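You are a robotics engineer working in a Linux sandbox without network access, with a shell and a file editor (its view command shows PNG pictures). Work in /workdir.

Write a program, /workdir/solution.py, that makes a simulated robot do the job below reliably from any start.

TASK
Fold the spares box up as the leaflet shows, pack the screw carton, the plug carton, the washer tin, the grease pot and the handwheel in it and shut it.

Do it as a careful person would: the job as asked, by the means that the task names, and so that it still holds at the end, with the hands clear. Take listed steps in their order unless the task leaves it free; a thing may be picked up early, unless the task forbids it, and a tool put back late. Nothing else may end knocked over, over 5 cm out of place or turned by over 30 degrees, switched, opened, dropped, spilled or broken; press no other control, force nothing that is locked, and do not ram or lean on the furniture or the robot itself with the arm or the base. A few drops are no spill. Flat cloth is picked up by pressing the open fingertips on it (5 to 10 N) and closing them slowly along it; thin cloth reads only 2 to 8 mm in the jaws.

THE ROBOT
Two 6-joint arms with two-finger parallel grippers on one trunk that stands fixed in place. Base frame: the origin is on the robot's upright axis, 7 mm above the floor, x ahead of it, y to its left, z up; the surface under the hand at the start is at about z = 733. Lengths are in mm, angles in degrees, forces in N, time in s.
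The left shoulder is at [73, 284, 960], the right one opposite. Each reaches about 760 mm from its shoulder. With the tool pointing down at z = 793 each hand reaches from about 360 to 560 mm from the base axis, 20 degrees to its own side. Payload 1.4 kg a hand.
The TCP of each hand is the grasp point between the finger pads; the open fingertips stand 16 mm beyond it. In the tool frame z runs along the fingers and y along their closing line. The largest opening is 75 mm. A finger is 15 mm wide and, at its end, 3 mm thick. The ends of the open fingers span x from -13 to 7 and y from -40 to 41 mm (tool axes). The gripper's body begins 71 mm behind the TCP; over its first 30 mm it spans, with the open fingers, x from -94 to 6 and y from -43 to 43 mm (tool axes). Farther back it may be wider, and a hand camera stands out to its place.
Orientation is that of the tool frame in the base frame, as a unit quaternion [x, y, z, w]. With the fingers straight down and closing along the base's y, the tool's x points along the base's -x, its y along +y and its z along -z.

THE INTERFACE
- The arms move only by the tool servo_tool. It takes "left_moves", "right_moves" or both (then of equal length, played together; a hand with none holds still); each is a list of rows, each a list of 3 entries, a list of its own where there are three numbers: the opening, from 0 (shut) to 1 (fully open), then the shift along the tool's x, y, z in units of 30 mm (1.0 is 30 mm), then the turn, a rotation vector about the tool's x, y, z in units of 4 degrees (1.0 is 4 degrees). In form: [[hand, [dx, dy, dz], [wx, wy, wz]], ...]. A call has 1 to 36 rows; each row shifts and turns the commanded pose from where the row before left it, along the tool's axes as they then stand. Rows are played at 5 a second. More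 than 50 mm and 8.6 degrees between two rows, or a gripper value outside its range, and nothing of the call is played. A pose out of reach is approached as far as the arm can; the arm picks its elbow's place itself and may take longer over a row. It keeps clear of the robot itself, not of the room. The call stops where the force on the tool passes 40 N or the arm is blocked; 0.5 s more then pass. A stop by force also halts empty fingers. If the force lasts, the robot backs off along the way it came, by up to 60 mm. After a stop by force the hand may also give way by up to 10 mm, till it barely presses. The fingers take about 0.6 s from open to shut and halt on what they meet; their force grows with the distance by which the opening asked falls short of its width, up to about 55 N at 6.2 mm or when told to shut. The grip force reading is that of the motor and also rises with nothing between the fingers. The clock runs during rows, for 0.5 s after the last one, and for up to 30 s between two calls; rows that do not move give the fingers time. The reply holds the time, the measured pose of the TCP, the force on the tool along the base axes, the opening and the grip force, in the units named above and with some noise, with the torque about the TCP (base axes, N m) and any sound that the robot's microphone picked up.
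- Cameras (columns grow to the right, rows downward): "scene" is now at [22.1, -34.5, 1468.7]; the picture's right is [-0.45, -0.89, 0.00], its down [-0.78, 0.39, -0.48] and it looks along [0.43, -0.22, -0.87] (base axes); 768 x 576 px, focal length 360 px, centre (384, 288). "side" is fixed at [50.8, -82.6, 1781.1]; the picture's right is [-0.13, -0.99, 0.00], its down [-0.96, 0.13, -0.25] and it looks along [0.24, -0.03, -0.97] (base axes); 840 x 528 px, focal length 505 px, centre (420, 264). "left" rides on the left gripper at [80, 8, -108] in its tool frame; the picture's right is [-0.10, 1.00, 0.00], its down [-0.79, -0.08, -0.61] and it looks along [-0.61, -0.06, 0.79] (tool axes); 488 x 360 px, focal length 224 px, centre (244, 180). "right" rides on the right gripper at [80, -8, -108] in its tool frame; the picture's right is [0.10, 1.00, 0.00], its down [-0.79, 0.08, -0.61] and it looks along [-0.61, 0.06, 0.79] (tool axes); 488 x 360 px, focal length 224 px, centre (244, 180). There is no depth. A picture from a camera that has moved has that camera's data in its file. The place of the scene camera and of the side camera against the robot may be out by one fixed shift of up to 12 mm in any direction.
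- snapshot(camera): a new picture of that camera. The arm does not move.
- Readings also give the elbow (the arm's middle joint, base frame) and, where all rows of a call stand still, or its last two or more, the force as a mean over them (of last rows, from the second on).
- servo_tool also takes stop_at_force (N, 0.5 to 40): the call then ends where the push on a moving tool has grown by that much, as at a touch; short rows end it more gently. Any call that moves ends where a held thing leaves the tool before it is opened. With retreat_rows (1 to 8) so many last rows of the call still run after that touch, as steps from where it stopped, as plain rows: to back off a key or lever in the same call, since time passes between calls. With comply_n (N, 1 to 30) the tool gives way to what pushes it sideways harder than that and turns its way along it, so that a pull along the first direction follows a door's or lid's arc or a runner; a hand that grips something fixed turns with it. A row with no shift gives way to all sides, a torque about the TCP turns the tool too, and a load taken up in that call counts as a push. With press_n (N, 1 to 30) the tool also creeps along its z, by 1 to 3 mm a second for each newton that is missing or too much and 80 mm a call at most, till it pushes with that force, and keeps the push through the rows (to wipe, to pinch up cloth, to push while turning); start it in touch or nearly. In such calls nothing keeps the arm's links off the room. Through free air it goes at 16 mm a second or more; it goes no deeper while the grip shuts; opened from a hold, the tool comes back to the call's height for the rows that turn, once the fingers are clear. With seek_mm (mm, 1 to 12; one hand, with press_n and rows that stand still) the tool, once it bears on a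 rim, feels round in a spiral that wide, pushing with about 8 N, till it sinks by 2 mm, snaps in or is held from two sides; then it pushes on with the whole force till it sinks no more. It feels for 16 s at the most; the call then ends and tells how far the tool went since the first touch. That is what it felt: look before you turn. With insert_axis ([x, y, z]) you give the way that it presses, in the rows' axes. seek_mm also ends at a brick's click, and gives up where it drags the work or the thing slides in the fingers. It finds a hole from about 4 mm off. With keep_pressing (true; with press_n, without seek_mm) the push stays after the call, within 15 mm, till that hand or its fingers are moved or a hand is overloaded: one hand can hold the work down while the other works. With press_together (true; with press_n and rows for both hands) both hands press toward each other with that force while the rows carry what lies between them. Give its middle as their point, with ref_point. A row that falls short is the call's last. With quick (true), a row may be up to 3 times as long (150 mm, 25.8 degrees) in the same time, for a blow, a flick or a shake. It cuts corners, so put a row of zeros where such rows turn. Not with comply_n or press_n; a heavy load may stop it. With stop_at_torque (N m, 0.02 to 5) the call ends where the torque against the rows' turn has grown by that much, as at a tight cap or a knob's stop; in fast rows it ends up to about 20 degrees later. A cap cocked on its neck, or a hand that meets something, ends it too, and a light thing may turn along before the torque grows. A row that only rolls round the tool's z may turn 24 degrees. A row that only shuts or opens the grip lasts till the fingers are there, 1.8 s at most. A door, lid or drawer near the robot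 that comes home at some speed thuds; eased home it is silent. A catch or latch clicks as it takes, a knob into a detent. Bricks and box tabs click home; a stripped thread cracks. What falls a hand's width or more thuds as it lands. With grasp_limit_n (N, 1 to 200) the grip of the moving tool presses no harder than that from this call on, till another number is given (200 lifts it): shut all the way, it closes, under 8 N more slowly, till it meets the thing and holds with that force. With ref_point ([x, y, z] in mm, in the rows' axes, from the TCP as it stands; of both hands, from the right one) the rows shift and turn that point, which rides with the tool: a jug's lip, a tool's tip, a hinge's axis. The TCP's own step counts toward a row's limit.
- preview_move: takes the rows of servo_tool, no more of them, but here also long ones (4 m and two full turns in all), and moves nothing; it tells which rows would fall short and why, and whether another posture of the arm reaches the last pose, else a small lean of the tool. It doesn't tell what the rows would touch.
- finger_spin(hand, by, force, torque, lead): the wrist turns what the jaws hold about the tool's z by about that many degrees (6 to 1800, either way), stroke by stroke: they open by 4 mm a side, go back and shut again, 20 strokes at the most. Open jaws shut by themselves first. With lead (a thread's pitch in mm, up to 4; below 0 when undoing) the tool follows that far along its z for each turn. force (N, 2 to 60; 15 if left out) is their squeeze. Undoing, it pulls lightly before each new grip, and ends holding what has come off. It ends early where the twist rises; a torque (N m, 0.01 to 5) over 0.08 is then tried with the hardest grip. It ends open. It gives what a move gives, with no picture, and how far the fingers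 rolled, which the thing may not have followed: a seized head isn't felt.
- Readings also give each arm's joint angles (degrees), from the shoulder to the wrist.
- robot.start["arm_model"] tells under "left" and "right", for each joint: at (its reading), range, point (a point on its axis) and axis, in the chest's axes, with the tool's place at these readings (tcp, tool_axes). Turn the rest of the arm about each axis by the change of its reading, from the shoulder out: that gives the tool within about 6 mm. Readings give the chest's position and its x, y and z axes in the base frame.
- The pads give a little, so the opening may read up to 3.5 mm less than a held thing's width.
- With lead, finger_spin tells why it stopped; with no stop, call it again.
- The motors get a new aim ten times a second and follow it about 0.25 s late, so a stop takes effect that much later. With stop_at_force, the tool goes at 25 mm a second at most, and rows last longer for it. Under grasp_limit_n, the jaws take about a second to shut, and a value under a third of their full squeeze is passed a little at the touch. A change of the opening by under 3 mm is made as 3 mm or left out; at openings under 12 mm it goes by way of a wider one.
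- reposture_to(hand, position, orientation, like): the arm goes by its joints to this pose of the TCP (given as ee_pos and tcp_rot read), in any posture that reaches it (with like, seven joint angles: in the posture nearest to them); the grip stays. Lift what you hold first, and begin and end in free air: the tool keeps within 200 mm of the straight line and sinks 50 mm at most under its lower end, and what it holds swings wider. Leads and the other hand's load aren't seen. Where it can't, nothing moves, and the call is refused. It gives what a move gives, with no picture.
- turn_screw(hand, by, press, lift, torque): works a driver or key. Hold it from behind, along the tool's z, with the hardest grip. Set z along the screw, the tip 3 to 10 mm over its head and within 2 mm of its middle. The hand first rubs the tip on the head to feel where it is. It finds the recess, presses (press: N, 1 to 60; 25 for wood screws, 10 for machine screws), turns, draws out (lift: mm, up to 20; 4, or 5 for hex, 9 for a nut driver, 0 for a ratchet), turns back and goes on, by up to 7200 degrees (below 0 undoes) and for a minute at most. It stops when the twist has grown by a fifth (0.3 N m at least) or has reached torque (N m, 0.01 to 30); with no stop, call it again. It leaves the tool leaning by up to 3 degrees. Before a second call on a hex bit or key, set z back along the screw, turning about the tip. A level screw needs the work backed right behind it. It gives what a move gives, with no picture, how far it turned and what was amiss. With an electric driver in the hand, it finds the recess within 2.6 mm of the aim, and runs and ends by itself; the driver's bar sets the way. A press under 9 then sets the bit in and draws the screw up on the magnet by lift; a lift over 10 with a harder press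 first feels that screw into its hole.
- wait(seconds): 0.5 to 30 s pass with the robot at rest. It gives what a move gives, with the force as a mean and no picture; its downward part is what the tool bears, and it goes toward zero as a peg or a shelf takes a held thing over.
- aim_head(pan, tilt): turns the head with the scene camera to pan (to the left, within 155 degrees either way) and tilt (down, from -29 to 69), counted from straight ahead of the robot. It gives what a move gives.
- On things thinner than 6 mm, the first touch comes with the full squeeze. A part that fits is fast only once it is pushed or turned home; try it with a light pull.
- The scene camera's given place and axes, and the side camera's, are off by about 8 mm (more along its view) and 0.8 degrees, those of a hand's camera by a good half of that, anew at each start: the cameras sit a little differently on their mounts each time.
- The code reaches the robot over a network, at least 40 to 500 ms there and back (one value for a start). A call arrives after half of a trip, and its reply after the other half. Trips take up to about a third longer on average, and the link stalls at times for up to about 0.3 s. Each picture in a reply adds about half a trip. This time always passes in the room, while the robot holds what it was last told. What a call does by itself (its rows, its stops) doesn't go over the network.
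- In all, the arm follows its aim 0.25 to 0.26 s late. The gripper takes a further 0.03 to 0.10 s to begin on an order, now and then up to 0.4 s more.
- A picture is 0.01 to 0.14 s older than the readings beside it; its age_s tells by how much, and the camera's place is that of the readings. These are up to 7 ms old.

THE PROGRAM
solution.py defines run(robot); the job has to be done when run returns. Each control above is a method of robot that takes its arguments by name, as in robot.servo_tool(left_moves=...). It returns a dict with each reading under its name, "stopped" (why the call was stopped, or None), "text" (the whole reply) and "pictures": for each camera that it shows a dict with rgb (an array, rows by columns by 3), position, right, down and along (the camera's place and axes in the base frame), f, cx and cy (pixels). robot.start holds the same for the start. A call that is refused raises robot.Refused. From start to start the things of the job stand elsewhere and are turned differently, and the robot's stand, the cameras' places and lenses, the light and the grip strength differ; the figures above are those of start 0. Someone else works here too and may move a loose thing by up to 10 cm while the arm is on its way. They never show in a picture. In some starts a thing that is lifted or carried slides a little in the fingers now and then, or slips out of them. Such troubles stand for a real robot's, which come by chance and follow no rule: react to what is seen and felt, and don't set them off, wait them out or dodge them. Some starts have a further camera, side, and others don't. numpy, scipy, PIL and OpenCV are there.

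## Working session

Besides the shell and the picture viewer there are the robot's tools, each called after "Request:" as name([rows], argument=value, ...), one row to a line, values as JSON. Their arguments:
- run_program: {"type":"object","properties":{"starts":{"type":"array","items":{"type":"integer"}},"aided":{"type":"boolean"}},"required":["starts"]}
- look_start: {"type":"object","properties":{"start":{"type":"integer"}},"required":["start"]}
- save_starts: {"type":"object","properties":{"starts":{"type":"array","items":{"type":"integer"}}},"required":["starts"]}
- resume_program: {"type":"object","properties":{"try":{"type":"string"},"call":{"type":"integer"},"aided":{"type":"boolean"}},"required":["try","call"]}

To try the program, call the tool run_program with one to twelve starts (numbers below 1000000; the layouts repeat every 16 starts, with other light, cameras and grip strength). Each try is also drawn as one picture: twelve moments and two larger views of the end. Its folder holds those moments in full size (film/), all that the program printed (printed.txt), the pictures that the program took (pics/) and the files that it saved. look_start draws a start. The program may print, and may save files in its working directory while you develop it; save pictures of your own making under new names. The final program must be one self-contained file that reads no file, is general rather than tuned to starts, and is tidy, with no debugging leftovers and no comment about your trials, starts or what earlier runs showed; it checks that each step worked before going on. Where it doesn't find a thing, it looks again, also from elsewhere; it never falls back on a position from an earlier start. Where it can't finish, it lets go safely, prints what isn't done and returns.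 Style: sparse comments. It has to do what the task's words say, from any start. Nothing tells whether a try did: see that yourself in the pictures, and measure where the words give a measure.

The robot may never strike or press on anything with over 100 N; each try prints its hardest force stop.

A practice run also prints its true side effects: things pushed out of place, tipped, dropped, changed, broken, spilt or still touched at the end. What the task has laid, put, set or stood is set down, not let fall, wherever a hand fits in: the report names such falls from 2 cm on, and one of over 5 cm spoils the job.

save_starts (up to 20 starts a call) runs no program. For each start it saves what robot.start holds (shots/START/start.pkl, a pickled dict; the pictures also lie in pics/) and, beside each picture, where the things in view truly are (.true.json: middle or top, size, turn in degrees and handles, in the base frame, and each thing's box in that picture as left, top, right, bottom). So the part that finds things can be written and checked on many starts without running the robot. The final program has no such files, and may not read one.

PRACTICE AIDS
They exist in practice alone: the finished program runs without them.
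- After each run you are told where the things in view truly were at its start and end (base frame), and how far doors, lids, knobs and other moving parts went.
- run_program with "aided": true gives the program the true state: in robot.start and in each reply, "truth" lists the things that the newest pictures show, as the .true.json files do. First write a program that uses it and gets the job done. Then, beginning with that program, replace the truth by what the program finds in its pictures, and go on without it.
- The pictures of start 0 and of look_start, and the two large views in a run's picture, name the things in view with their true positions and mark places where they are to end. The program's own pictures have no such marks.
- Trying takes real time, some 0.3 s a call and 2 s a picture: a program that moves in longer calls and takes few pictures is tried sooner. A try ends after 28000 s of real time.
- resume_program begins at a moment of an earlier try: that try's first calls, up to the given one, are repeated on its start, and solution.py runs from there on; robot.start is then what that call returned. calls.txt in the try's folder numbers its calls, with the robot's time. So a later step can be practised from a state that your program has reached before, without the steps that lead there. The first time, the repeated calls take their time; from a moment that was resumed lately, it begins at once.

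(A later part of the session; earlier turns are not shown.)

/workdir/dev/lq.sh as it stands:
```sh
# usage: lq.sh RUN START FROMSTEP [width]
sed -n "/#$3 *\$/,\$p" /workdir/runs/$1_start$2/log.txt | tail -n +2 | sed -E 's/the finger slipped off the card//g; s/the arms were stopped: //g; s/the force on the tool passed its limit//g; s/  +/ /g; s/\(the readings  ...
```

```bash
cd /workdir/src; cat e_plan.py
```

```text
# ---------------------------------------------------------------- setting the box where the hands can work on it

ALL_CARD = ("bench", *PANELS)


class Hinge:
    """A crease, and steps for an open hand that reaches across it. A positive roll turns it the way the card folds.

    The way is the hand's place along the crease, which way round it is and how it leans along the crease."""

    def __init__(self, box, name, way=(0, 1, 0)):
        self.origin, self.axes = box.crease(name)
        self.along, self.flip, self.pitch = way

    def out(self, angle):
        return self.axes @ rot(Y, -angle)[:, 0]

    def point(self, angle, radius):
        return self.origin + self.axes[:, 1] * self.along + self.out(angle) * radius - self.out(angle + 90) * CARD / 2

    def polar(self, p):
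        x, _, z = (p - self.origin) @ self.axes
        radius = np.hypot(x, z)
        return wrap(np.degrees(np.arctan2(z, x) + CARD / 2 / radius) - 90) + 90, radius

    def step(self, p, roll, width, finger=1, depth=0.0, **more):
        """The pad of the outer (1) or the inner (-1) finger at p, so far from its end."""
        R = self.axes @ rot(Y, -roll) @ rot(X, self.pitch) @ leaning(90 * self.flip)
        up = R.T @ self.out(roll + 90)
        across = finger * np.sign(R[:, 1] @ self.out(roll)) * width / 2
        return Step(p, R, width, TIP + (-5 * np.clip(10 * up[0], -1, 1), across, 0) + depth * up, **more)


def each_way(steps, alongs, pitches=range(-30, 31, 10), **more):
    """Options for both hands, from a function that gives the key steps for a way of reaching across a crease."""
    ways = {way: steps(way) for way in product(alongs, (1, -1), pitches)}
    return [Option(hand, own, abs(way[0]) / 40 + (way[2] / 11) ** 2, way, **more) for way, own in ways.items() for hand in HANDS]


def lowest(R):
    """The point of the shut fingertips that touches a level surface first."""
    return TIP - np.clip(10 * R[2], -1, 1) * (5, 2, 0)


def pinch(box, name, way, angle=None, radius=22):
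    """The fingers shut on a standing panel."""
    hinge, angle = Hinge(box, name, way), angle or box.angles[name]
    return hinge.step(hinge.point(angle, radius) + hinge.out(angle + 90) * CARD / 2, angle - 90, 0, speed=35)


def presses(box, spots, force, against=0 * Z):
    """The ways to hold the card down with shut fingers, and what they may touch."""
    options, attitudes = [], [(0, 0), *product(range(0, 360, 45), (17, 34))]
    for yaw, (toward, lean) in product(range(0, 360, 45), attitudes):
        R = leaning(yaw, toward, lean)
        for spot in spots:
            down = Step(box.at(*spot, CARD), R, 0, lowest(R), speed=30)
            steps = [down.shifted(-70 * R[:, 2]), down, down.but(push=against - force * Z), down.but(push=-force * Z)]
            options += [Option(hand, steps, lean / 8) for hand in HANDS]
    return options, ["bench"] + [name for name in PANELS if box.pose(name)[1][2, 2] > 0.98]


def clamps(box, ys, force=7):
    """The ways to hold the box by one of its standing sides."""
    def steps(name, way):
        shut = pinch(box, name, way)
        return [shut.shifted(55 * Z, width=30), shut.but(width=30, hold=3), shut, shut.but(hold=6), shut.but(push=-force * Z)]

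    return [option for name, s in zip(SIDES, (1, -1)) if box.angles[name] > 70
            for option in each_way(partial(steps, name), [s * y for y in ys], range(-30, 31, 15))], ALL_CARD


def drags(box):
    """The ways to set the open fingertips on the base."""
    options = []
    for x, y, yaw, pitch in product((-40, 20), (-40, 40), range(0, 360, 30), (-20, 0, 20)):
        down = Step(box.at(x, y, CARD), box.axes @ leaning(yaw) @ rot(Y, pitch), OPEN, TIP - 5 * np.sign(pitch) * X, speed=30)
        options += [Option(hand, [down.shifted(70 * Z), down, down, down.but(push=-9 * Z)], abs(pitch) / 5) for hand in HANDS]
    return options, ("bench", "base")


def approach(rig, hand, steps):
    if not rig.hold:
        rig.make_way(hand, steps)
    rig.travel(hand, steps[0])
    if rig.eyes.track([hand]) > 9:
        raise Failed("the box has moved")


@contextmanager
def holding(rig, hold):
    approach(rig, hold.hand, hold.steps)
    rig.move(hold.hand, [hold.steps[1], *hold.steps[3:]], 30)
    rig.hold = hold
    yield
    rig.hold = None
    rig.move(hold.hand, hold.steps[1::-1])


@contextmanager
def working(rig, ways, sweeps=()):
    """Gets one hand to hold the box and the other to where its work begins; gives that hand and its way."""
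    work, hold = arrange(rig, ways, sweeps)
    with holding(rig, hold):
        approach(rig, work.hand, work.steps)
        yield work.hand, work.way
        rig.make_way(hold.hand, hold.steps)


def between(box, goal, share):
    return box.moved(box.centre + share * (goal.centre - box.centre), box.yaw + share * (goal.yaw - box.yaw))


def haul(rig, goal):
    """The best grip for sliding the box toward a goal, and how far that gets it. Only a grip on a side can turn it."""
    box, shifted = rig.box, goal.moved(goal.centre, rig.box.yaw)
    grips = [(*clamps(box, (-50, 0, 50), 0), goal)]
    if not rig.packed and box.distance(shifted) > 12:
        grips.append((*drags(box), shifted))
    for share, (options, touching, end) in product((1, 0.75, 0.5, 0.3), grips):
        merits = dict.fromkeys(options, 0)
        for part in (0, 0.5, 1):
            merits = {option: merits[option] + option.merit for option in rig.rate(merits, touching, between(box, end, part * share))}
        if merits:
            return max(merits, key=merits.get), between(box, end, share)
    return None, box


def slide(rig, goal):
    for _ in range(5):
        box, (grip, stop) = rig.box, haul(rig, goal)
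        if not grip:
            return
        turn, held = stop.axes @ box.axes.T, grip.steps[-1]
        *off, there = (step.but(p=stop.centre + turn @ (step.p - box.centre), R=turn @ step.R) for step in (*grip.steps[:2], held))
        push = held.push + (0.5 - 0.45 * held.push[2]) * unit(there.p - held.p)
        steps = [*grip.steps, held.but(push=push), there.but(push=push, hold=1), there, *off[::-1]]
        approach(rig, grip.hand, steps)
        rig.move(grip.hand, steps[1:], 25)
        rig.box = stop
        rig.park(grip.hand)
        rig.eyes.track(shift=15, turn=8)
        log('slid', grip.hand[0], round(rig.box.distance(stop)), round(rig.box.distance(goal)))
        if rig.box.distance(goal) < 14 or rig.box.distance(box) < 5:
            return


def clearance(box, poses, things):
    """How far the box stays from these things in each pose, given as x, y, z and yaw."""
    points = (rim(box)[0][::3] - box.centre) @ box.axes
    return block_gaps(poses[:, None, :3] + points @ rot(Z, -poses[:, 3]), 0, things).min(1)


def roomy(rig, poses, sweeps, gap):
    """The poses in which the box can go through these sets of angles."""
    for angles in sweeps:
        poses = poses[clearance(rig.box.folded(angles), poses, rig.walls + TRUNK) > gap]
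    return poses


def places(rig, sweeps):
    """The poses on the bench to which the box can be slid in a straight line, and how much is in the way."""
    box, here = rig.box, np.r_[rig.box.centre, rig.box.yaw]
    turns, pitch = (range(-50, 51, 10), 20) if max(map(box.angles.get, SIDES)) > 70 else ([0], 10)
    goals = np.array([(x, y, here[2], here[3] + turn) for x, y, turn in product(range(240, 600, pitch), range(-340, 220, pitch), turns)])
    goals = goals[(rig.inland(goals[:, :3]) > 80) & (rig.inland(goals[:, :3] + 110 * rot(Z, goals[:, 3])[..., 1]) > 25)]
    goals = roomy(rig, goals, [{}, *sweeps], 12)
    least, shares = min(clearance(box, here[None], rig.walls + TRUNK)[0] - 1, 10), np.linspace(0.1, 1, 10)
    for share in shares:
        goals = goals[clearance(box, here + share * (goals - here), rig.walls + TRUNK) > least]
    # A lid that hangs over the bench's edge sags, and catches on it on the way back.
    blocked = 3.0 * (rig.inland(goals[:, :3] + 228 * rot(Z, goals[:, 3])[..., 1]) < 5) * (box.angles["lid"] < 5)
    for spare in rig.spares.values():
        gaps = leeway(box, here + shares[:, None, None] * (goals - here), spare.foot).min(0)
        blocked += (gaps < spare.radius + 8) * (1 + 4 * spare.tries)
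    return goals, blocked


def leeway(box, poses, points):
    """How far points of the bench are from the box in these poses."""
    local = np.einsum("...i,...ij", points - poses[..., :3], rot(Z, poses[..., 3]))
    return block_gaps(local, 0, box.moved(0 * Z, 0).blocks())


def best_place(rig, goals, blocked, worth):
    """Tries the goals, each time the one that may be the best for all that is known."""
    points, bounds, found = goals * (1, 1, 0, 2.5), np.zeros(len(goals)), [(-np.inf, 0)]
    fares = np.linalg.norm(points - np.r_[rig.box.centre[:2], 0, 2.5 * rig.box.yaw], axis=1) / 30 + 24 * blocked ** 0.7
    while len(found) <= min(len(goals), np.interp(max(found)[0], (-160, -90, -45, -25), (600, 150, 40, 10))):
        k = np.argmax(bounds - fares)
        found.append((worth(rig.box.moved(goals[k, :3], goals[k, 3])) - fares[k], k))
        bounds = np.minimum(bounds, found[-1][0] + fares[k] + 1.5 * np.linalg.norm(points - points[k], axis=1))
        bounds[k] = -np.inf
    value, k = max(found)
    return (rig.box.moved(goals[k, :3], goals[k, 3]), value) if len(goals) and value + fares[k] > -100 else (None, -np.inf)


def best_ways(rig, box, works, holds=None):
    """The best options for working and for holding, were the box to lie like this one, and their merit."""
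    def rated(options, touching=ALL_CARD, angles=()):
        return rig.rate(options, touching, box.folded(dict(angles)))

    works = rated(*works)
    if not works:
        return None, None, -150
    work, hold, value = rig.pair(works, rated(*holds)) if holds else (works[0], None, 2 * works[0].merit)
    return work, hold, max(value, works[0].merit - 100)


def arrange(rig, ways, sweeps=()):
    """Slides the box, if need be, to where one of the ways can be carried out with room to spare, and returns the best."""
    enough = -45
    for _ in range(4):
        box, options = rig.box, ways(rig.box)
        free = len(roomy(rig, np.array([[*box.centre, box.yaw]]), sweeps, 2))
        work, hold, value = best_ways(rig, box, *options) if free else (None, None, -np.inf)
        if value < enough:
            rig.eyes.count_spares()
            goal, promise = best_place(rig, *places(rig, sweeps), lambda there: best_ways(rig, there, *options)[2])
            log_place(value, goal, promise)
        if work and (value >= enough or value > promise - 5):
            log_plan(rig, work, hold, value)
            return work, hold
        if not goal:
            break
        clear_way(rig, goal)
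        slide(rig, goal)
        enough = min(enough, promise - 15)
    raise Failed("the hands cannot get at the box")
```

```bash
cd /workdir/src; cat f_fold.py h_lid.py
```

```text
# ---------------------------------------------------------------- folding

FINGER_END = np.array([(x, y, 0) for x in (6, -7) for y in (2.7, 0)])
FINGER_TAPER = np.array([(x, y, -1) for x in (0.01, -0.66) for y in (0.19, 0)])
FRONT_SPOTS = list(product((-55, -25, 0, 25, 55), (0, 50)))
ON_CORNER = (-30, -20, -9, 9, 20, 30)
LOCKED = {"front wall": 90, "wall top": 80, "inner wall": 100}

# The panels that are turned up from the bench: their span, the force that this takes, the angle to rest at,
# and where to work on them and to hold the card down.
UPTURNS = {
    "right side": (49, 6.5, 90, (-50, 0, 50), list(product((-60, 0), (-50, 0, 50)))),
    "left side": (49, 6.5, 90, (-50, 0, 50), list(product((60, 0), (-50, 0, 50)))),
    "right lid wing": (41.5, 7.1, 94, (47, 15, -20), list(product((-50, 0), (208, 243, 275)))),
    "left lid wing": (41.5, 7.1, 94, (-47, -15, 20), list(product((50, 0), (208, 243, 275)))),
    "lid flap": (42, 7.9, 68, (-55, -25, 0, 25, 55), list(product((-55, -25, 0, 25, 55), (245, 280)))),
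}


def sprung(angle):
    """Where a crease comes to rest that has been bent this far."""
    return max(0.63 * (angle - 14), 0)


def curl(box):
    """How far the front wall's upper half is bent over."""
    return box.angles["wall top"] + box.angles["inner wall"]


def bend(rig, hand, hinge, steps, most, inward=0.0, back=False):
    """Takes a finger round a crease, pushing harder while it lags, and perhaps back. Returns how far the card was bent."""
    arm, more, peak, done = rig.arms[hand], np.zeros(3), 0.0, []
    for step in steps:
        axes = hinge.axes @ rot(Y, -hinge.polar(step.p)[0])
        for _ in range(5):
            done.append(step.but(push=step.push + axes @ (more - X * inward * max(more[2], 0))))
            rig.move(hand, done[-1:])
            off = (step.p - arm.reached(done[-1])) @ axes
            if abs(off[0]) > 19 or off[2] < -20:
                log('slip', round(peak), off)
                raise Failed("the finger slipped off the card")
            peak = max(peak, hinge.polar(arm.reached(done[-1]))[0])
            log_step(rig, hand, done[-1], off @ rig.box.axes.T)
            off[0] -= np.clip(off[0], 0, 10 * inward)
            more = np.clip(more + (0.07, 0.1 * bool(inward), 0.25) * off, (-1.5, -3, -most), (2.5, 3, most))
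            if off[2] < (2 if step is steps[-1] else 5):
                break
    log(f'peak{peak:.0f},{more[2]:.0f}N')
    steps = [step for step in done[::-1] if back and hinge.polar(step.p)[0] > sprung(peak)]
    rig.move(hand, [step.but(push=share * step.push, speed=60, hold=0) for step, share in zip(steps, np.linspace(0.6, 0, len(steps)))])
    return peak


def lift_steps(hinge, span, force, end):
    """The outer finger gets under a panel's edge and lifts it.

    Leaning on the edge with one corner, it rocks over onto the other, which takes the edge up by friction
    just far enough for that other corner to be turned in under it."""
    def edge(angle, lean=0.0, lift=0.0, pitch=14, yaw=9, speed=5 + span / 5, **more):
        rocked = copy(hinge)
        rocked.pitch = sign * pitch
        step = rocked.step(hinge.point(angle, span), -8, 55, push=lift * Z - lean * hinge.out(0), speed=speed, **more)
        return step.but(R=rot(Z, -sign * yaw) @ step.R, at=step.at * (np.sign(pitch), 1, 1))

    sign, full = np.sign(hinge.pitch), force + 5.5
    beside = edge(0, 0, 0, -8, -9, 30).shifted(9 * hinge.out(0))
    first = [beside.shifted(60 * Z), beside, beside.but(push=-5 * Z, hold=1), edge(0, full, -3, -8, -9, 30, hold=2),
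             edge(0, full, -1.5, yaw=-9, hold=1), edge(0, full, -1, hold=1)]
    return first, [edge(angle, full * np.interp(angle, (18, 36), (1, 0.45)), force * np.interp(angle, (0, 14, 24, 38), (0, 0.55, 0.35, 0.1)))
                   for angle in np.arange(6, end + 1, 6)]


def sweep_steps(hinge, span, force, start, end):
    """The outer finger comes down beside a raised panel and takes it on round its crease."""
    depth = min(span * np.sin(np.radians(start)), 15.0)
    edge = hinge.step(hinge.point(start, span), -8, 55, depth=depth, speed=30)
    beside = edge.shifted(9 * hinge.out(0))
    first, steps = [beside.shifted((depth + 25) * Z), beside, edge, edge.but(push=-force / 2 * np.cos(np.radians(start)) * hinge.out(0))], []
    for angle in np.linspace(start, end, 2 + int((end - start) / 13))[1:]:
        roll, width = np.interp(angle, (start, start + 60), (-8, 4)), np.interp(angle, (40, 90), (55, 32))
        push = hinge.out(angle + 90) - max(np.cos(np.radians(angle)), 0.2) * hinge.out(angle)
        push *= force * (angle + 16 - max(start, sprung(angle))) / 95
        if angle < 90 + roll:
            steps.append(hinge.step(hinge.point(angle, span), roll, width, depth=depth, push=push, speed=35))
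        else:
            steps.append(hinge.step(hinge.point(angle, span - depth), roll, width, push=push * span / (span - depth), speed=35))
    return first, steps


def upturn_ways(name, box):
    span, force, goal, alongs, spots = UPTURNS[name]

    def key_steps(way):
        hinge = Hinge(box, name, way)
        first, lift = lift_steps(hinge, span, force, 24)
        *sweep, last = sweep_steps(hinge, span, force, 25, 14 + goal / 0.63)[1][::-3][::-1]
        return [first[0], *first[2:], lift[-1], *sweep, last.but(push=2 * last.push)]

    return [each_way(key_steps, alongs, ON_CORNER)], presses(box, spots, 19, 1.2 * force * Hinge(box, name).out(0))


def turn_up(rig, name):
    """Lifts a panel off the bench, and bends it so far over that it springs back to its angle."""
    span, force, goal = UPTURNS[name][:3]
    beyond = 14 + goal / 0.63
    with working(rig, partial(upturn_ways, name), [{name: 60}, {name: 90}]) as (hand, way):
        for _ in range(5):
            hinge, start = Hinge(rig.box, name, way), rig.box.angles[name]
            first, steps = sweep_steps(hinge, span, force, start, beyond) if start >= 12 else lift_steps(hinge, span, force, 48)
            rig.move(hand, first)
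            rest = max(start, sprung(bend(rig, hand, hinge, steps, force * (2.2 if start >= 12 else 0.6), back=True)))
            beside = hinge.step(hinge.point(rest, span) + 12 * hinge.out(0), -8, 55)
            rig.move(hand, [beside, beside.shifted(40 * Z)])
            rig.box = rig.box.folded({name: rest})
            if start >= 12:
                rig.eyes.gauge(shapes(name))
            short = goal - rig.box.angles[name]
            if short < 2.5 or start >= 12 and beyond > 174:
                break
            beyond = min(beyond + short * (start >= 12), 176)


def ear_steps(box, name, way, count=15, end=160):
    """The inner finger takes an ear round while the outer one stays behind the side, which it sets upright in the end."""
    side, (roll, flip, pitch) = PANELS[name][0], way
    hinge, wall, start = Hinge(box.folded({side: 88}), name), Hinge(box, side, (0, flip, pitch)), box.angles[name]
    inward, steps = -wall.out(0), []
    for angle in np.linspace(start, end, count):
        R, onward = wall.step(hinge.origin, np.interp(angle, (40, 120), (roll, 0)), 0).R, hinge.out(angle + 90)
        mirror, depth = np.array([1, np.sign(R[:, 1] @ inward), 1]), np.interp(angle, (-30, 0, 40, 110), (24, 36, 35, 20))
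        corners = (FINGER_END + np.multiply.outer((0, depth / -R[2, 2]), FINGER_TAPER)).reshape(-1, 3) * mirror @ R.T * (1, 1, 0)
        ahead = corners @ onward
        jut = np.average(corners, 0, np.exp(ahead / 3))
        jut += onward * (ahead.max() - jut @ onward)
        p = hinge.point(angle, np.interp(angle, (20, 160), (49, 36))) + (22 - depth) * Z
        width = max((p - jut - hinge.origin) @ inward + np.interp(angle, (100, end), (12, 2)), 13)
        steps.append(Step(p, R, width, TIP + mirror * Y * width / 2 + jut @ R, onward * np.interp(angle, (start, 100, end), (0, 1, 0)), 40))
    beside = steps[0].shifted(-hinge.out(start + 90) * (10 + 0.8 * max(87 - box.angles[side], 0)))
    upright = wall.step(hinge.origin - 20 * hinge.out(0) + 5 * Z, 0, 72, push=3 * inward, speed=30, hold=2)
    clear = upright.shifted(-8 * inward, push=0 * Z, hold=0)
    return [beside.shifted(55 * Z), beside, *steps, upright, clear, clear.shifted(45 * Z)]


def turn_in(rig, name):
    def ways(box):
        options = each_way(lambda way: ear_steps(box, name, way, 4), (-15, -5))
        for option in options:
            overhang = (FINGER_TAPER @ option.steps[2].R.T @ Hinge(box, name).out(180)).max()
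            option.cost += 5 + option.way[0] / 3 + 20 * max(overhang, 0)
        return (options, (name, PANELS[name][0])), presses(box, list(product((-55, 55), (-165, -55, 55, 116))), 16)

    with working(rig, ways) as (hand, way):
        steps = ear_steps(rig.box, name, way)
        rig.move(hand, steps[:3], 20)
        bend(rig, hand, Hinge(rig.box.folded({PANELS[name][0]: 88}), name), steps[3:-3], 4, 0.7)
        # Pinched flat, it springs back to square; a wall would jam under an ear that stands out.
        rig.move(hand, [steps[-4].but(width=0, hold=5), *steps[-3:]])
        rig.box = rig.box.folded({name: 89, PANELS[name][0]: 90})


def set_upright(rig, name, angle=90):
    """Friction in a well bent crease keeps a panel at the angle to which the fingers turn it."""
    def steps(way):
        a, b = pinch(rig.box, name, way), pinch(rig.box, name, way, angle)
        return [a.shifted(60 * Z, width=32), a.but(width=32), a.but(hold=5), b.but(push=-2 * Z, hold=2), b.but(width=32, hold=3),
                b.shifted(-60 * b.R[:, 2], width=32)]

    work, _ = arrange(rig, lambda box: [(each_way(steps, (-50, 0, 50)), [name])])
    approach(rig, work.hand, work.steps)
    rig.move(work.hand, steps(work.way), 15)
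    rig.box = rig.box.folded({name: 90})


def raise_front(rig, name):
    """Lifts the front wall by its far edge, takes its upper half between the fingers and bends it over against the lower one."""
    def held(way, wall, top, force=0.0):
        push = force * Hinge(rig.box, "front wall").out(wall + 90)
        return pinch(rig.box.folded({"front wall": wall, name: top}), name, way, radius=-1).but(push=push)

    def strokes(way):
        hinge, wall, top = Hinge(rig.box, "front wall", way), rig.box.angles["front wall"], curl(rig.box)
        start, span, wall = wall + top / 2, 100.5 * np.cos(np.radians(top / 2)), max(wall, 78 - top)
        first, lift = lift_steps(hinge, span, 2.6, 60) if start < 7 else sweep_steps(hinge, span, 2.8, start, max(start, 60 - top / 2))
        upper, shut = Hinge(rig.box.folded({"front wall": wall}), name, way), held(way, wall, top, 2.5)
        down = [upper.step(upper.point(top, radius), top - 90, width, push=shut.push - upper.out(top), speed=35)
                for radius, width in ((40, 55), (20, 40), (0, 22))]
        over = [held(way, *row) for row in np.linspace((wall, top, -5), (3, 107, -6), 6)[1:]]
        free = held(way, 30, 57).but(width=36, hold=3)
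        back = [held(way, 0, 110, -10).but(hold=2), held(way, 30, 70, 2), held(way, 55, 55, 3), held(way, 30, 57), free]
        return first, lift + down[:2], [down[2], shut.but(hold=5), *over, *back, free.shifted(75 * Z, hold=0, speed=60)]

    def key_steps(way):
        first, lift, rest = strokes(way)
        return first + lift[-2:] + rest[1::3] + rest[-4::3]

    with working(rig, lambda box: ([each_way(key_steps, (-20, 0, 20), ON_CORNER)], presses(box, FRONT_SPOTS, 19))) as (hand, way):
        first, lift, rest = strokes(way)
        rig.move(hand, first)
        bend(rig, hand, Hinge(rig.box, "front wall"), lift, 4)
        rig.move(hand, rest, 15)
        rig.box = rig.box.folded({"front wall": 20, name: 54, "inner wall": 2})


def roll_step(box, way, wall, top, radius, backed=True):
    """The inner finger on the inner wall, and perhaps the outer one behind the front wall."""
    first, roll = min(top * 0.9, 96), max(np.interp(top, (80, 120, 160), (-28, -8, 14)), -wall / 3)
    hinge, inner = Hinge(box, "front wall", way), Hinge(box.folded({"front wall": wall, "wall top": first}), "inner wall", way)
    p = inner.point(top - first, radius) + np.interp(wall + top, (170, 190), (2.7, 0)) * hinge.out(0)
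    gap = (hinge.origin - p) @ hinge.out(0) + np.interp(top, (120, 160), (1.5, 8))
    push = np.interp(wall + top, (120, 180, 230, 250), (0, 5, 5, 3)) * -Z - np.interp(wall, (40, 90), (2, 4)) * hinge.out(0)
    return hinge.step(p, roll, gap / np.cos(np.radians(roll)) if backed else 45, -1, push=push, speed=35)


def lock_front(rig, name):
    """Rolls the inner wall down over the ears, easing off once so that they spring back, and pinches it till its tabs click home."""
    def steps(way):
        top = curl(rig.box)
        rising = [roll_step(rig.box, way, *row, False) for row in np.linspace((rig.box.angles["front wall"], top, 7), (90, max(top, 80), 12), 5)]
        rolling = [roll_step(rig.box, way, 90, max(top, angle), radius) for angle, radius in (
            (82, 15), (95, 25), (80, 25), (97, 27), (110, 30), (123, 31), (136, 33), (148, 35), (160, 37))]
        beside = rising[0].shifted(-25 * rig.box.axes[:, 1], push=0 * Z)
        return [beside.shifted(60 * Z), beside, *rising, *rolling]

    def ways(box):
        options = each_way(lambda way: [steps(way)[k] for k in (0, 1, 6, -1)], (-20, 0, 20), range(-20, 21, 10))
        return (options, ALL_CARD, LOCKED), presses(box, FRONT_SPOTS, 19, -5 * box.axes[:, 1])

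    if curl(rig.box) < 38:
        return raise_front(rig, name)
    arrange(rig, ways)
    for side in SIDES:
        set_upright(rig, side)
    with working(rig, ways) as (hand, way):
        hinge, rolling, rig.heard = Hinge(rig.box, "front wall", way), steps(way), ""
        rig.move(hand, rolling[:2], 15)
        rig.guide(hand, rolling[2:], 6, (4, 4, 8), 11)
        rig.move(hand, [rolling[-1].but(width=0, hold=5)])
        log('W', rig.arms[hand].opening)
        if not 8 < rig.arms[hand].opening < 38:
            raise Failed("the inner wall is not between the fingers")
        for roll, height in ((18, 12), (24, 9), (14, 9), (20, 14)):
            shut = hinge.step(hinge.point(90, height) - 7 * hinge.out(0), roll, 0, push=-5 * Z, hold=6)
            free = shut.shifted(10 * Z, width=40, push=0 * Z, hold=4)
            for grip in (55, 25, 10, 4):
                rig.move(hand, [shut], grip)
                log(rig.arms[hand].opening)
            rig.move(hand, [free])
            if "click" in rig.heard:
                break
        rig.move(hand, [free.shifted(70 * Z, width=50, hold=0)])
        rig.box = rig.box.folded({**LOCKED, **dict.fromkeys(EARS[:2], 90)})


def shapes(name):
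    """The sets of angles that a panel, and those that fold with it, may have."""
    if name in LOCKED:
        return [LOCKED] + [dict(zip(LOCKED, (wall, 0.9 * top, 0.1 * top))) for wall, top in product(range(0, 71, 5), range(0, 130, 9))]
    if name in SIDES:
        ears = borne_by([name]) - {name}
        return [{**dict.fromkeys(ears, ear), name: angle} for angle in range(0, 104, 3) for ear in range(0, -50 if angle > 78 else -1, -8)]
    if name == "back wall":
        pairs = sorted(product(range(88, 0, -5), range(94, -2, -5)), key=sum, reverse=True)
        return [{"back wall": wall, "lid": lid, "lid flap": flap} for wall, lid in pairs if abs(lid - wall) < 35
                for flap in ((85,) if wall + lid > 165 else (70, 58, 45, 30))]
    if name in EARS:
        return [{PANELS[name][0]: side, name: angle} for angle, side in product(range(-58, 90, 3), range(76, 95, 3))]
    return [{name: angle} for angle in range(0, 112, 2)]


def fold(rig, action, least, *names):
    """Works on creases until they are seen to rest at this angle or more, taken together."""
    def angle():
        return sum(map(rig.box.angles.get, names))

    trouble = "it springs back"
    for _ in range(7):
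        before = angle()
        log_start(rig, names[0])
        try:
            action(rig, names[0])
        except Failed as failure:
            log('FAILED', failure)
            trouble = failure
            rig.mishaps.append({hand: arm.aim for hand, arm in rig.arms.items()})
            rig.let_go()
        rig.eyes.inspect(shapes(names[0]))
        log_end(rig, *names)
        if angle() >= min(least, before + 10):
            rig.mishaps.clear()
        if angle() >= least:
            return
    raise Failed(f"the {names[-1]} could not be folded: {trouble}")


def fold_sides(rig):
    for name in sorted(SIDES, key=lambda name: -best_ways(rig, rig.box, *upturn_ways(name, rig.box))[2]):
        fold(rig, turn_up, 84, name)


# ---------------------------------------------------------------- the lid

# For the lid's two creases: the angle to bend each to, the angles to leave them at, and where to hold the box down.
HOISTS = {
    "lid": (42, {"lid": 12}, [(x, 118) for x in (-60, -25, 0, 25, 60)]),
    "back wall": (58, {"back wall": 22, "lid": 20}, [(0, -10), (0, 10), (-60, 10), (60, 10), (-25, 74), (33, 74)]),
}


def swung(box, angle):
    """The box with its lid so far from flat."""
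    wall = min(box.angles["back wall"] + 0.58 * (angle - swing(box)), 88)
    return box.folded({"back wall": wall, "lid": angle - wall})


def swing(box):
    return box.angles["back wall"] + box.angles["lid"]


def hoist(rig, name):
    """Pulls the lid up by its flap till a crease has given, and lowers it to where it rests."""
    peak, rest, spots = HOISTS[name]
    start = {"back wall": 0, name: rig.box.angles[name]}
    sweeps = [{**start, name: angle} for angle in np.linspace(start[name], peak, 7)]

    def held(way, angles, flap=32):
        box = rig.box.folded(angles)
        pull = np.interp(box.angles["back wall"], (25, 55), (0, 5)) * box.pose("lid")[1][:, 1]
        return pinch(box, "lid flap", way, max(84 - swing(box), flap)).but(push=pull, speed=50)

    def steps(way, stride=1):
        first, *up = (held(way, angles) for angles in sweeps[::stride])
        last = held(way, rest, 68)
        a, b = pinch(rig.box.folded(start), "lid flap", way).but(R=first.R, width=44), last.but(width=40, hold=3)
        return [a.shifted(55 * Z), a, first.but(hold=6), *up, up[-1].but(hold=3), last, b, b.shifted(-55 * b.R[:, 2], hold=0)]

    def ways(box):
        return [each_way(partial(steps, stride=3), (-40, 0, 40))], (*presses(box.folded(start), spots, 19), sweeps[-1])

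    with working(rig, ways, sweeps) as (hand, way):
        rig.move(hand, steps(way), 25)
        rig.box = rig.box.folded({**start, **rest, "lid flap": 65})


def on_lid(box, way, angle, radius, roll, **more):
    """The rear fingertip on the lid, while the front one hangs before the flap."""
    lid = swung(box, angle)
    return Hinge(box, "back wall", way).step(Hinge(lid, "lid", way).point(lid.angles["lid"], radius), roll, OPEN, **more)


def raising_steps(box, way, count):
    angles = np.linspace(min(swing(box), 140), np.clip(swing(box), 108, 140), count)
    steps = [on_lid(box, way, angle, np.interp(angle, (60, 100), (173, 151)), 0).shifted(-Z * np.interp(angle, (20, 60, 100), (38, 30, 0)))
             for angle in angles]
    behind = steps[0].shifted(20 * box.axes[:, 1])
    slanted = on_lid(box, (*way[:2], way[2] * np.interp(swing(box), (60, 90), (1, 1.8))), 90, 149, 0)
    return [behind.shifted(90 * Z, R=slanted.R), behind, *steps]


def lowering_steps(box, way):
    upright = box.folded({"back wall": 82, "lid": 42})
    return [on_lid(upright, way, angle, 149, roll, speed=30) for angle, roll in ((124, -3), (136, -5), (148, -8), (160, -10))]


def tucking_steps(box, way):
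    """The front finger takes the flap past the inner wall and rolls up out of the way; the rear one presses the lid home."""
    shut = box.folded({"back wall": 88, "lid": 67})
    return [on_lid(shut, way, angle, radius, roll, push=box.axes @ (0, back, -down), speed=20) for angle, radius, roll, back, down in (
        (156, 122, -9, 0, 1), (155, 108, -8, 4, 1), (155, 96, -7, 7, 3), (163, 96, 1, 7, 2), (170, 96, 8, 6, 2),
        (170, 114, 8, -1, 1), (173, 118, 0, -1, 2), (181, 122, -10, 0, 5))]


def backings(box):
    """The ways for shut fingers to push the back wall upright, so that the wings clear the ears, and to keep the box from sliding."""
    options, back = [], box.axes[:, 1]
    for x, yaw, pitch, roll in product((-50, 0, 50), range(0, 360, 30), (0, -17, -34), (-25, 0, 25)):
        R = rot(X, pitch) @ rot(Y, roll) @ leaning(yaw)
        overhang = (np.vstack([FINGER_TAPER, FINGER_TAPER * (1, -1, 1)]) @ -R[1]).max()
        touch = Step(box.at(x, 101 + 20 * max(overhang, 0), 32), box.axes @ R, 0, speed=25)
        beside = touch.shifted(38 * back, speed=45)
        steps = [beside.shifted(70 * Z), beside, touch.but(push=-back), touch.but(push=-4 * back), touch.but(push=-back)]
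        options += [Option(hand, steps, abs(x) / 20 + abs(roll) / 10 + 8 * max(overhang, 0)) for hand in HANDS]
    return options, ("back wall", "lid"), {"back wall": 88, "lid": 20}


def shut_lid(rig, name):
    def ways(box):
        def key_steps(way):
            return raising_steps(box, way, 3) + lowering_steps(box, way)[1::2] + tucking_steps(box, way)[1::2]

        return (each_way(key_steps, (-30, 0, 30), alone=4, inland=85), ALL_CARD, {"back wall": 0, "lid": 0}), backings(box)

    work, hold = arrange(rig, ways, [swung(rig.box, angle).angles for angle in np.arange(swing(rig.box), 90, 10)])
    hand, arm = work.hand, rig.arms[work.hand]
    approach(rig, hand, work.steps)
    rig.move(hand, raising_steps(rig.box, work.way, 7))
    rig.box = swung(rig.box, max(swing(rig.box), 108))
    rig.travel(hold.hand, hold.steps[0])
    rig.move(hold.hand, hold.steps[1:2])
    for step in lowering_steps(rig.box, work.way):
        rig.play({hand: arm.rows([step]), hold.hand: rig.arms[hold.hand].rows(hold.steps[2:3])})
        log('lag', (arm.reached(step) - step.p).round())
        log_step(rig, hand, step, hold.steps[2].p - rig.arms[hold.hand].reached(hold.steps[2]))
        if arm.reached(step)[2] > step.p[2] + 14:
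            raise Failed("the lid does not come down")
    rig.move(hold.hand, hold.steps[3:])
    rig.hold, steps = hold, tucking_steps(rig.box, work.way)
    rig.guide(hand, steps, 3, (3, 0, 7))
    rig.hold = None
    rig.move(hold.hand, hold.steps[1::-1])
    rig.move(hand, [steps[-1].but(push=-14 * Z, hold=3), steps[-1].but(push=0 * Z), steps[-1].shifted(140 * Z, push=0 * Z, speed=60)])
    rig.box = rig.box.folded({"back wall": 88, "lid": 94, "lid flap": 85})
```

```bash
cd /workdir/dev; echo 26; sh lq.sh 144 26 7 700; echo 30; sh lq.sh 144 30 7 900; cat ../runs/144_start24/printed.txt | tail -c 600; ls -la ../runs/144_start24/log.txt ../runs/144_start24/calls.txt ../runs/144_start24/g439.pkl;  ls ../runs/144_start24/pics | tail -3
```

```text
26
<p@733> place -150->-31 380,60,54 slid l 4 4 plan-28 r | washer tin lookl 1 held lift 0.0 | handwheel lookr 2 [768 STOP stopped in row 9 (right hand): ] [] FAILED stopped in row 9 (right hand): at 40 N  Dr | grease pot lookr 1 held lift 2.0 | screw carton lookr 0 held draw 202.0 lookr 7 held lift 6.0 | plug carton lookl 2 held draw 155.0 lookl 4 FAILED the box has moved [838 LEAFLET 3] LOST 0 0.256 | grease pot unseen lookl 72 lookl 4 held lift 15.0 lookl 4 held lift 6.0 | handwheel lookr 3 unseen held lift 106.0 unseen lookr 1 unseen lookr 0 unseen lookr 0 lookr 4 unseen FAILED the handwheel is not to be seen LOST 0 0.37 | screw carton unseen lookl 90 lookl 5 held draw 55.0 lookl 1 held dra
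<lf@1066> place -150->-52 520,-180,33 slid r 10 10 plan-54 l (-55, -1, 20) -0,245 peak46,-0N peak129,-3N g 66/64/65 peak128,-3N g 72/73/73 g 72/69/70 => [-1 2] 0 wt80/76 iw99/104 lf72/70 #9 
<rlw@1143> place -150->-21 580,-120,65 slid r 5 5 plan-15 l (15, -1, -9) -50,243 peak52,2N peak162,-0N g 84/82/82 peak169,-0N g 102/101/101 UNSURE 132 [ 0 0 36.4] g 102/100/101 => [-2 2] 0 rlw102/101 #10 
<llw@1230> place -150->-36 580,0,84 slid r 7 7 plan-48 r (20, 1, 9) 50,208 peak52,2N peak168,-3N g 90/88/88 peak167,-3N g 98/96/96 g 98/96/97 => [-2 3] 0 llw98/97 #11 
<l@1311> plan-14 l (-40, 1, 20) 25,118 g 14/15/15 => [-2 2] 0 l14/15 lf69/65 #12 
<bw@1337> plan-44 r (40, -1, -30) 60,10 g 9/12/12,14/10/10,69/71/71 g 9/11/10,14/11/13,69/69/70 => [-2 3] 0 bw9/10 l14/13 rbe98/90 
<bw@1363> plan-24 r (40, -1, -30) 60,10 g 11/16/16,14/7/7,68/69/69 g 11/14/13,14/10/11,68/69/70 => [-2 2] 0 bw11/13 l14/11 rbe100/90 
<bw@1389> plan-19 r (40, -1, -30) -0,10 g 11/16/16,14/8/8,68/70/70 g 11/13/12,14/12/13,68/68/69 => [-2 2] 0 bw11/12 l14/13 rbe105/90 #13 
<bw@1415> place -150->-15 540,-40,44 slid r 11 11 plan-10 r (30, -1, -20) 0,139 lag [-8 4 2] lag [-9 6 9] lag [-9 14 16] FAILED the lid does not come down [1446 LEAFLET 18] GLOST [0, 0, 17, 0, 26, 13, 30, 60] g 15/37/37,27/20/20,68/47/47 g 15/14/14,27/28/28,68/70/68 => [-1 2] 1 bw15/14 l27/28 rbe105/90 
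<bw@1454> place -150->-12 480,-60,58 slid r 8 8 plan-8 r (0, -1, -20) 0,139 lag [-8 1 -0] lag [-6 5 10] lag [-7 8 13] lag [-16 15 38] FAILED the lid does not come down GLOST [0, 0, 42, 43, 27, 37, 0, 0] g 21/65/64,30/93/93,69/66/66 UNSURE 43 [41.5] g 21/64/64,30/35/35,69/74/74 UNSURE 65 [51.4 50.5 29.5] g 21/65/64,30/70/70,69/26/26 UNSURE 67 [7.2] Dl g 21/34/34,30/58/52,69/56/55 UNSURE 57 [10.3 4.9 1.4] GLOST [35, 35, 60, 62, 75, 0, 107, 108] g 21/21/20,30/31/31,69/68/68 g 21/21/21,30/30/30,69/66/68 => [-2 2] 0 bw21/21 l30/30 rbe115/89 
<bw@1511> place -inf->-15 460,-120,57 place -inf->-15 460,-120,57 place -inf->-15 460,-120,57 place -inf->-15 460,-120,57 FAILED the hands cannot get at the box g 21/32/32,30/16/16,69/71/71 g 21/22/22,30/27/28,69/72/71 => [-2 2] 0 bw21/22 l30/28 rbe115/89 
<bw@1521> place -inf->-15 460,-120,57 place -inf->-15 460,-120,57 place -inf->-15 460,-120,57 place -inf->-15 460,-120,57 FAILED the hands cannot get at the box g 21/34/34,30/13/13,69/74/74 g 21/19/18,30/32/33,69/67/67 => [-1 2] 0 bw21/18 l30/33 rbe115/89 
<bw@1531> place -inf->-16 460,-120,57 place -inf->-16 460,-120,57 place -inf->-16 460,-120,57 place -inf->-16 460,-120,57 FAILED the hands cannot get at the box g 21/33/33,30/14/14,69/74/74 g 21/22/22,30/29/28,69/69/69 => [-2 2] 0 bw21/22 l30/28 rbe115/89 
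<bw@1541> place -inf->-16 460,-120,57 place -inf->-16 460,-120,57 place -inf->-16 460,-120,57 place -inf->-16 460,-120,57 FAILED the hands cannot get at the box g 21/34/34,30/13/13,69/74/74 g 21/25/24,30/24/26,69/66/69 => [-2 2] 0 bw21/24 l30/26 rbe115/89 
<bw@1551> place -inf->-16 460,-120,57 place -inf->-16 460,-120,57 place -inf->-16 460,-120,57 place -inf->-16 460,-120,57 FAILED the hands cannot get at the box g 21/35/35,30/12/12,69/74/74 g 21/23/23,30/27/28,69/68/69 => [-2 2] 0 bw21/23 l30/28 rbe115/89 <err@1561> ERR Failed('the lid could not be folded: the hands cannot get at the box') ['job:2186', 'fold:1759'] 

30
<p@632> place -150->-31 400,20,52 slid l 4 4 plan-28 r | washer tin lookr 1 held lift 6.0 | grease pot lookr 3 held lift 4.0 | screw carton lookr 0 held lift 7.0 | plug carton lookr 2 held draw 176.0 lookr 2 FAILED the box has moved LOST 27 0.057 | handwheel lookr 1 held draw 237.0 lookr 5 held lift 34.0 unseen lookl 189 unseen lookr 1 unseen lookr 187 unseen lookl 187 unseen lookr 187 unseen lookl 2 unseen lookl 1 unseen lookl 0 unseen lookl 2 unseen lookl 1 unseen lookl 1 unseen lookl 2 unseen lookl 2 unseen lookl 187 unseen lookr 187 unseen lookl 0 unseen lookl 1 unseen lookl 1 unseen lookl 0 unseen lookl 2 FAILED the handwheel could not be moved | washer tin unseen lookr 56 lookr 2 held lift 7.0 | grease pot unseen FAILED the grease pot is not to be seen <err@913> ERR Failed('the grease pot is not to be seen') ['job:2186', 'pack_all:1920', 'search:1207'] 

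-rw-r--r-- 1 agent agent   10153 Jan  1  1970 ../runs/144_start24/calls.txt
-rw-r--r-- 1 agent agent 2394479 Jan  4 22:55 ../runs/144_start24/g439.pkl
-rw-r--r-- 1 agent agent    1394 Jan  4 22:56 ../runs/144_start24/log.txt
496_right.png
517_scene.json
517_scene.png
```

```bash
cd /workdir/dev; cat pic.py mont.py; python3 pic.py 144_start23 428 460; sed -n 428,458p ../runs/144_start23/calls.txt | tr '\n' ';'; grep -n plug ../runs/144_start23/spots.txt | tail -8
```

```text
# usage: pic.py RUN_startS FROM TO  -> picture files of the snapshots between these calls
import sys,glob
r='/workdir/runs/'+sys.argv[1]
calls=[int(l.split()[0]) for l in open(r+'/calls.txt') if 'snapshot' in l]
pics=sorted(glob.glob(r+'/pics/*.png'),key=lambda f:int(f.split('/')[-1].split('_')[0]))
pics=pics[len(pics)-len(calls):] if len(pics)>=len(calls) else pics; calls=calls[len(calls)-len(pics):]
print(*[p for c,p in zip(calls,pics) if int(sys.argv[2])<=c<=int(sys.argv[3])])
import sys, numpy as np
from PIL import Image, ImageDraw
# usage: mont.py out cols scale [rot] files...
out=sys.argv[1]; cols=int(sys.argv[2]); sc=float(sys.argv[3]); fs=sys.argv[4:]
rot=False; crop=None
if fs[0]=='rot': rot=True; fs=fs[1:]
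if fs[0].startswith('crop'): crop=tuple(map(int,fs[0][4:].split(','))); fs=fs[1:]
ims=[]
for f in fs:
    im=Image.open(f).convert('RGB')
    if crop: im=im.crop(crop)
    if rot: im=im.rotate(180)
    im=im.resize((int(im.width*sc),int(im.height*sc)),Image.LANCZOS)
    ImageDraw.Draw(im).text((3,3),f.split('/')[-1],fill=(255,255,0))
    ims.append(im)
w=max(i.width for i in ims);h=max(i.height for i in ims)
M=Image.new('RGB',(w*cols,h*((len(ims)+cols-1)//cols)))
for k,i in enumerate(ims): M.paste(i,(w*(k%cols),h*(k//cols)))
M.save(out)
/workdir/runs/144_start23/pics/464_scene.png /workdir/runs/144_start23/pics/467_right.png /workdir/runs/144_start23/pics/470_scene.png /workdir/runs/144_start23/pics/478_right.png /workdir/runs/144_start23/pics/481_right.png /workdir/runs/144_start23/pics/484_scene.png
428 744.6 s servo_tool;429 748.2 s wait;430 748.2 s snapshot;431 768.9 s servo_tool;432 770.0 s wait;433 770.0 s snapshot;434 771.3 s servo_tool;435 772.3 s wait;436 772.4 s snapshot;437 774.8 s servo_tool;438 778.8 s servo_tool;439 781.2 s servo_tool;440 786.8 s servo_tool;441 789.4 s servo_tool;442 792.8 s servo_tool;443 793.8 s wait;444 793.9 s snapshot;445 795.4 s servo_tool;446 796.4 s wait;447 796.5 s snapshot;448 803.5 s servo_tool;449 804.6 s wait;450 804.6 s snapshot;451 807.1 s servo_tool;452 814.2 s servo_tool;453 817.1 s servo_tool;454 821.5 s servo_tool;455 824.2 s servo_tool;456 832.0 s servo_tool;457 832.8 s servo_tool;458 835.0 s servo_tool;
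```

```bash
cd /workdir/src; cat x_practice.py; cat mk.sh
```

```text
np.set_printoptions(precision=1, suppress=True, linewidth=200)
import pickle, os, time, traceback
WATCH, DATA, T0 = (), [], time.time()


class Spy:
    """Passes calls on, keeps the truth and the numbers of the calls."""
    def __init__(s, robot): s.robot, s.start, s.Refused, s.n, s.T, s.fresh, s.last = robot, robot.start, robot.Refused, 0, {}, {}, None
    def __getattr__(s, name):
        def call(**k):
            s.n += 1; s.last = r = getattr(s.robot, name)(**k)
            if name == 'snapshot':
                for t in r.get('truth', []): k = t['name'].replace('spares box ', ''); s.T[k] = t; s.fresh[k] = s.n
                if 'leaflet' in s.T:
                    c = np.array(s.T['leaflet']['centre']); d = np.linalg.norm(c - s.__dict__.setdefault('leaf', c))
                    if d > 2: log(f'[{s.n} LEAFLET {d:.0f}]'); s.leaf = c
            if r.get('stopped'): log(f'[{s.n} STOP {r["stopped"][:70]}]')
            for line in r['text'].split('\n'):
                if 'heard' in line.lower(): log(f'[{s.n}{line[6:60]}]')
            return r
        return call


LOG = open('log.txt', 'w') if os.path.basename(os.getcwd()) not in ('src', 'dev') else open('/tmp/log.txt', 'w')
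LOUD = False


def log(*a):
    print(*a, end=' ', file=LOG, flush=True)
    if LOUD: print(*a, end=' ')


def short(k): return ''.join(w[0] for w in k.split())


def save(rig, tag):
    eyes = rig.eyes
    S = dict(arms=rig.arms, box=rig.box, bench=rig.bench, walls=rig.walls, packed=rig.packed), {k: (s.foot, s.yaw) for k, s in rig.spares.items()}, dict(tracker=eyes.tracker, casts=eyes.casts, mounts=eyes.mounts)
    def flat(o):
        if isinstance(o, dict): return {k: flat(v) for k, v in o.items()}
        if isinstance(o, (Arm, Box, Tracker, Build)): return {'__c': type(o).__name__, **flat(vars(o))}
        return o
    pickle.dump([flat(x) for x in S], open(f'{rig.robot.n}.pkl', 'wb')); log(f'<{tag}@{rig.robot.n}>')


def log_start(rig, name): log(f'\n{time.time() - T0:.0f}s'); save(rig, short(name))


def log_end(rig, *names):
    T, b = rig.robot.T, rig.box; t = T.get('spares box')
    if t: log('=>', (b.centre - t['centre'])[:2].round(), round(b.yaw - t['yaw']), ' '.join(f"{short(k)}{T[k]['now']:.0f}/{a:.0f}" for k, a in b.angles.items() if k in T and (k in names or abs(T[k]['now'] - a) > 3.5 and rig.robot.fresh[k] > rig.robot.n - 12)))


def log_gauge(eyes, names, views, scanned):
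    rig = eyes.rig; T = rig.robot.T
    log('g', ','.join(f"{T[k]['now'] if k in T else np.nan:.0f}/{scanned.angles[k]:.0f}/{rig.box.angles[k]:.0f}" for k in names))
    pickle.dump((names, {k: t['now'] for k, t in T.items() if 'now' in t}, (rig.box.centre, rig.box.yaw, rig.box.angles), [(v.camera, v.picture, v.cast, vars(eyes.tracker.lens(v)), v.arms) for v in views]), open(f'g{rig.robot.n}.pkl', 'wb'))


def log_spot(eyes, name, view):
    rig = eyes.rig; T = rig.robot.T
    if name in T and 'spares box' in T and rig.robot.fresh[name] > rig.robot.n - 2:
        d = rig.spares[name].foot - eyes.tracker.lens(view).place; e = rig.spares[name].foot - T[name]['centre'] - (rig.box.centre - T['spares box']['centre'])
        with open('spots.txt', 'a') as f: print(rig.robot.n, short(name), view.camera, *(e @ rot(Z, bearing(d)))[:2].round(), round(np.linalg.norm(d)), round(np.degrees(np.arcsin(-unit(d)[2]))), *T[name]['centre'][:2], file=f)


def log_grasp(rig, arm, down):
    if WATCH: log('grasp', round(np.degrees(np.arccos(-down.R[2, 2]))), down.p, ((arm.reached(down) - down.p) @ rot(Z, bearing(down.R[:, 2]))).round(), arm.opening); rig.robot.snapshot(camera=arm.name)


def log_place(value, goal, promise): log(f'place {value:.0f}->{promise:.0f}', goal and f'{goal.centre[0]:.0f},{goal.centre[1]:.0f},{goal.yaw:.0f}')


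def log_plan(rig, work, hold, value):
    log(f'plan{value:.0f}', work.hand[0], work.way if isinstance(work.way, tuple) and len(work.way) == 3 else '', '%.0f,%.0f' % tuple(((hold.steps[1].p - rig.box.centre) @ rig.box.axes)[:2]) if hold else '')


def peek(rig, *names, cams=('left', 'right', 'scene')):
    n = rig.robot.n
    for c in cams:
        rig.robot.snapshot(camera=c)
        if names and all(rig.robot.fresh.get(k, 0) > n for k in names): break
    return [rig.robot.T[k]['now'] if rig.robot.fresh.get(k, 0) > n else None for k in names]


def log_step(rig, hand, step, off):
    if WATCH: log('\n', peek(rig, *WATCH, cams=(hand, 'scene', OTHER[hand])), 'off', (off @ rig.box.axes).round(), 'P', (step.push @ rig.box.axes).round(), rig.robot.T['spares box']['centre'][:2])


def begin(robot, state=None):
    if 't' not in robot.start: robot.start = robot.wait(seconds=0.5)
    rig = Rig(Spy(robot)); eyes = rig.eyes
    if state:
        def un(o):
            if not isinstance(o, dict): return o
            d = {k: un(v) for k, v in o.items()}
            if '__c' not in d: return d
            c = globals()[d.pop('__c')]
            if c is Box: return Box(d['centre'], d['yaw'], d['angles'])
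            x = c.__new__(c); vars(x).update(d); return x
        import base64, zlib
        a, s, e = map(un, pickle.loads(zlib.decompress(base64.b85decode(state)))); vars(rig).update(a); vars(eyes).update(e)
        rig.robot.n = FIRST_CALL
        for k, sp in spares().items():
            if k in s: sp.foot, sp.yaw = s[k]; rig.spares[k] = sp
        if not s and not rig.packed:
            for (k, sp), sl in zip(spares().items(), CARTON_SLOTS + ROUND_SLOTS): sp.foot, sp.yaw = rig.box.at(*sl, CARD), rig.box.yaw; rig.spares[k] = sp
            stow(rig)
        if robot.start['t'] > 1:
            for h, a in rig.arms.items():
                q = a.q; a.read(robot.start)
                if np.abs(a.q - q).max() > 1:
                    print('RESYNC', h, a.q - q); a.rebase(a.q); p, R = frames(h, a.q)[2:]
                    a.read(rig.robot.reposture_to(hand=h, position=list(p), orientation=list(Rot.from_matrix(R).as_quat())))
    return rig


def job(rig, a=0, b=None):
    # 0 sides, 1-4 ears, 5 raise, 6 lock, 7 pack, 8 flap, 9-10 wings, 11 hoist, 12 crease, 13 shut
    for k, (_, f, *args) in list(enumerate(JOB[1:]))[a:b]:
        log(f'#{k}'); f(rig, *args)
    log('\nEND'); save(rig, 'end')


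def run(robot):
    global FIRST_CALL, WHICH
    if 't' not in robot.start: robot.start = robot.wait(seconds=0.5)
    _, FIRST_CALL, WHICH, STATE = min(STATES, key=lambda s: abs(s[0] + 1 - robot.start['t']), default=(0, 0, '', None))
    rig = begin(robot, STATE)
    try:
        if not STATE: rig.eyes.survey()
        main(rig)
    except Exception as e:
        save(rig, 'err'); text = 'ERR', repr(e), [f'{f.name}:{f.lineno}' for f in traceback.extract_tb(e.__traceback__)][2:]
        log(*text); print(*text)
# usage: mk.sh 'body of main' [RUN_startS/CALL ...]
cd /workdir/src; cat a_kin.py b_box.py c_rig.py d_see.py e_plan.py f_fold.py g_pack.py h_lid.py i_run.py x_practice.py > ../solution.py
if [ -f "$1" ]; then cat $1 >> ../solution.py; else printf '\n\ndef main(rig):\n    global LOUD, WATCH; %s\n' "$1" >> ../solution.py; fi
shift
python3 -c "
import sys,zlib,base64,glob,os
S=[]
for a in sys.argv[1:]:
    r,n=a.split('/'); f=glob.glob(f'/workdir/runs/{r}/{n}.pkl')[0]
    t=[float(l.split()[1]) for l in open(os.path.dirname(f)+'/calls.txt') if l.split()[0]==n][0]
    S.append((t,int(n),a,base64.b85encode(zlib.compress(open(f,'rb').read()))))
ts=sorted(s[0] for s in S); assert all(b-a>4 for a,b in zip(ts,ts[1:])),ts
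print('STATES =',S)" "$@" >> ../solution.py
python3 -m py_compile ../solution.py; rm -rf ../__pycache__
```

```bash
cd /workdir/dev; ls ../runs/144_start23/pics/*.png | sed 's/.*\///' | awk -F_ '$1>455 && $1<500' | tr '\n' ' '; cat ../runs/144_start23/spots.txt | tail -22; P=../runs/144_start23/pics; python3 mont.py ../v/a.png 3 0.8 $P/464_scene.png $P/467_right.png $P/470_scene.png $P/478_right.png $P/481_right.png $P/484_scene.png
```

```text
457_left.png 461_right.png 464_scene.png 467_right.png 470_scene.png 478_right.png 481_right.png 484_scene.png 497_scene.png 159 wt scene -2.0 4.0 926 52 599.0 65.0
159 gp scene -0.0 4.0 958 49 653.0 -22.0
159 h scene -3.0 1.0 938 51 611.0 -132.0
262 sc scene 0.0 2.0 863 57 481.0 -110.0
262 pc scene 2.0 3.0 898 54 554.0 -15.0
262 wt scene -1.0 4.0 927 52 599.0 65.0
262 gp scene 1.0 5.0 959 49 653.0 -22.0
262 h scene -1.0 2.0 939 51 611.0 -132.0
430 sc scene 1.0 2.0 863 57 481.0 -110.0
430 pc scene 2.0 2.0 898 54 554.0 -15.0
430 wt scene -1.0 5.0 926 52 599.0 65.0
430 gp scene 0.0 4.0 958 49 653.0 -22.0
430 h scene -2.0 1.0 938 51 611.0 -132.0
433 pc right 2.0 2.0 186 48 554.0 -15.0
444 pc right 8.0 2.0 199 42 266.0 51.0
447 pc right 9.0 -2.0 184 47 266.0 51.0
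656 sc scene -2.0 -0.0 862 58 481.0 -110.0
656 gp scene -3.0 2.0 958 49 653.0 -22.0
656 h scene -4.0 -2.0 938 51 611.0 -132.0
700 sc scene -3.0 -5.0 862 58 481.0 -110.0
700 gp scene -5.0 -2.0 958 49 653.0 -22.0
700 h scene -6.0 -7.0 937 51 611.0 -132.0
```

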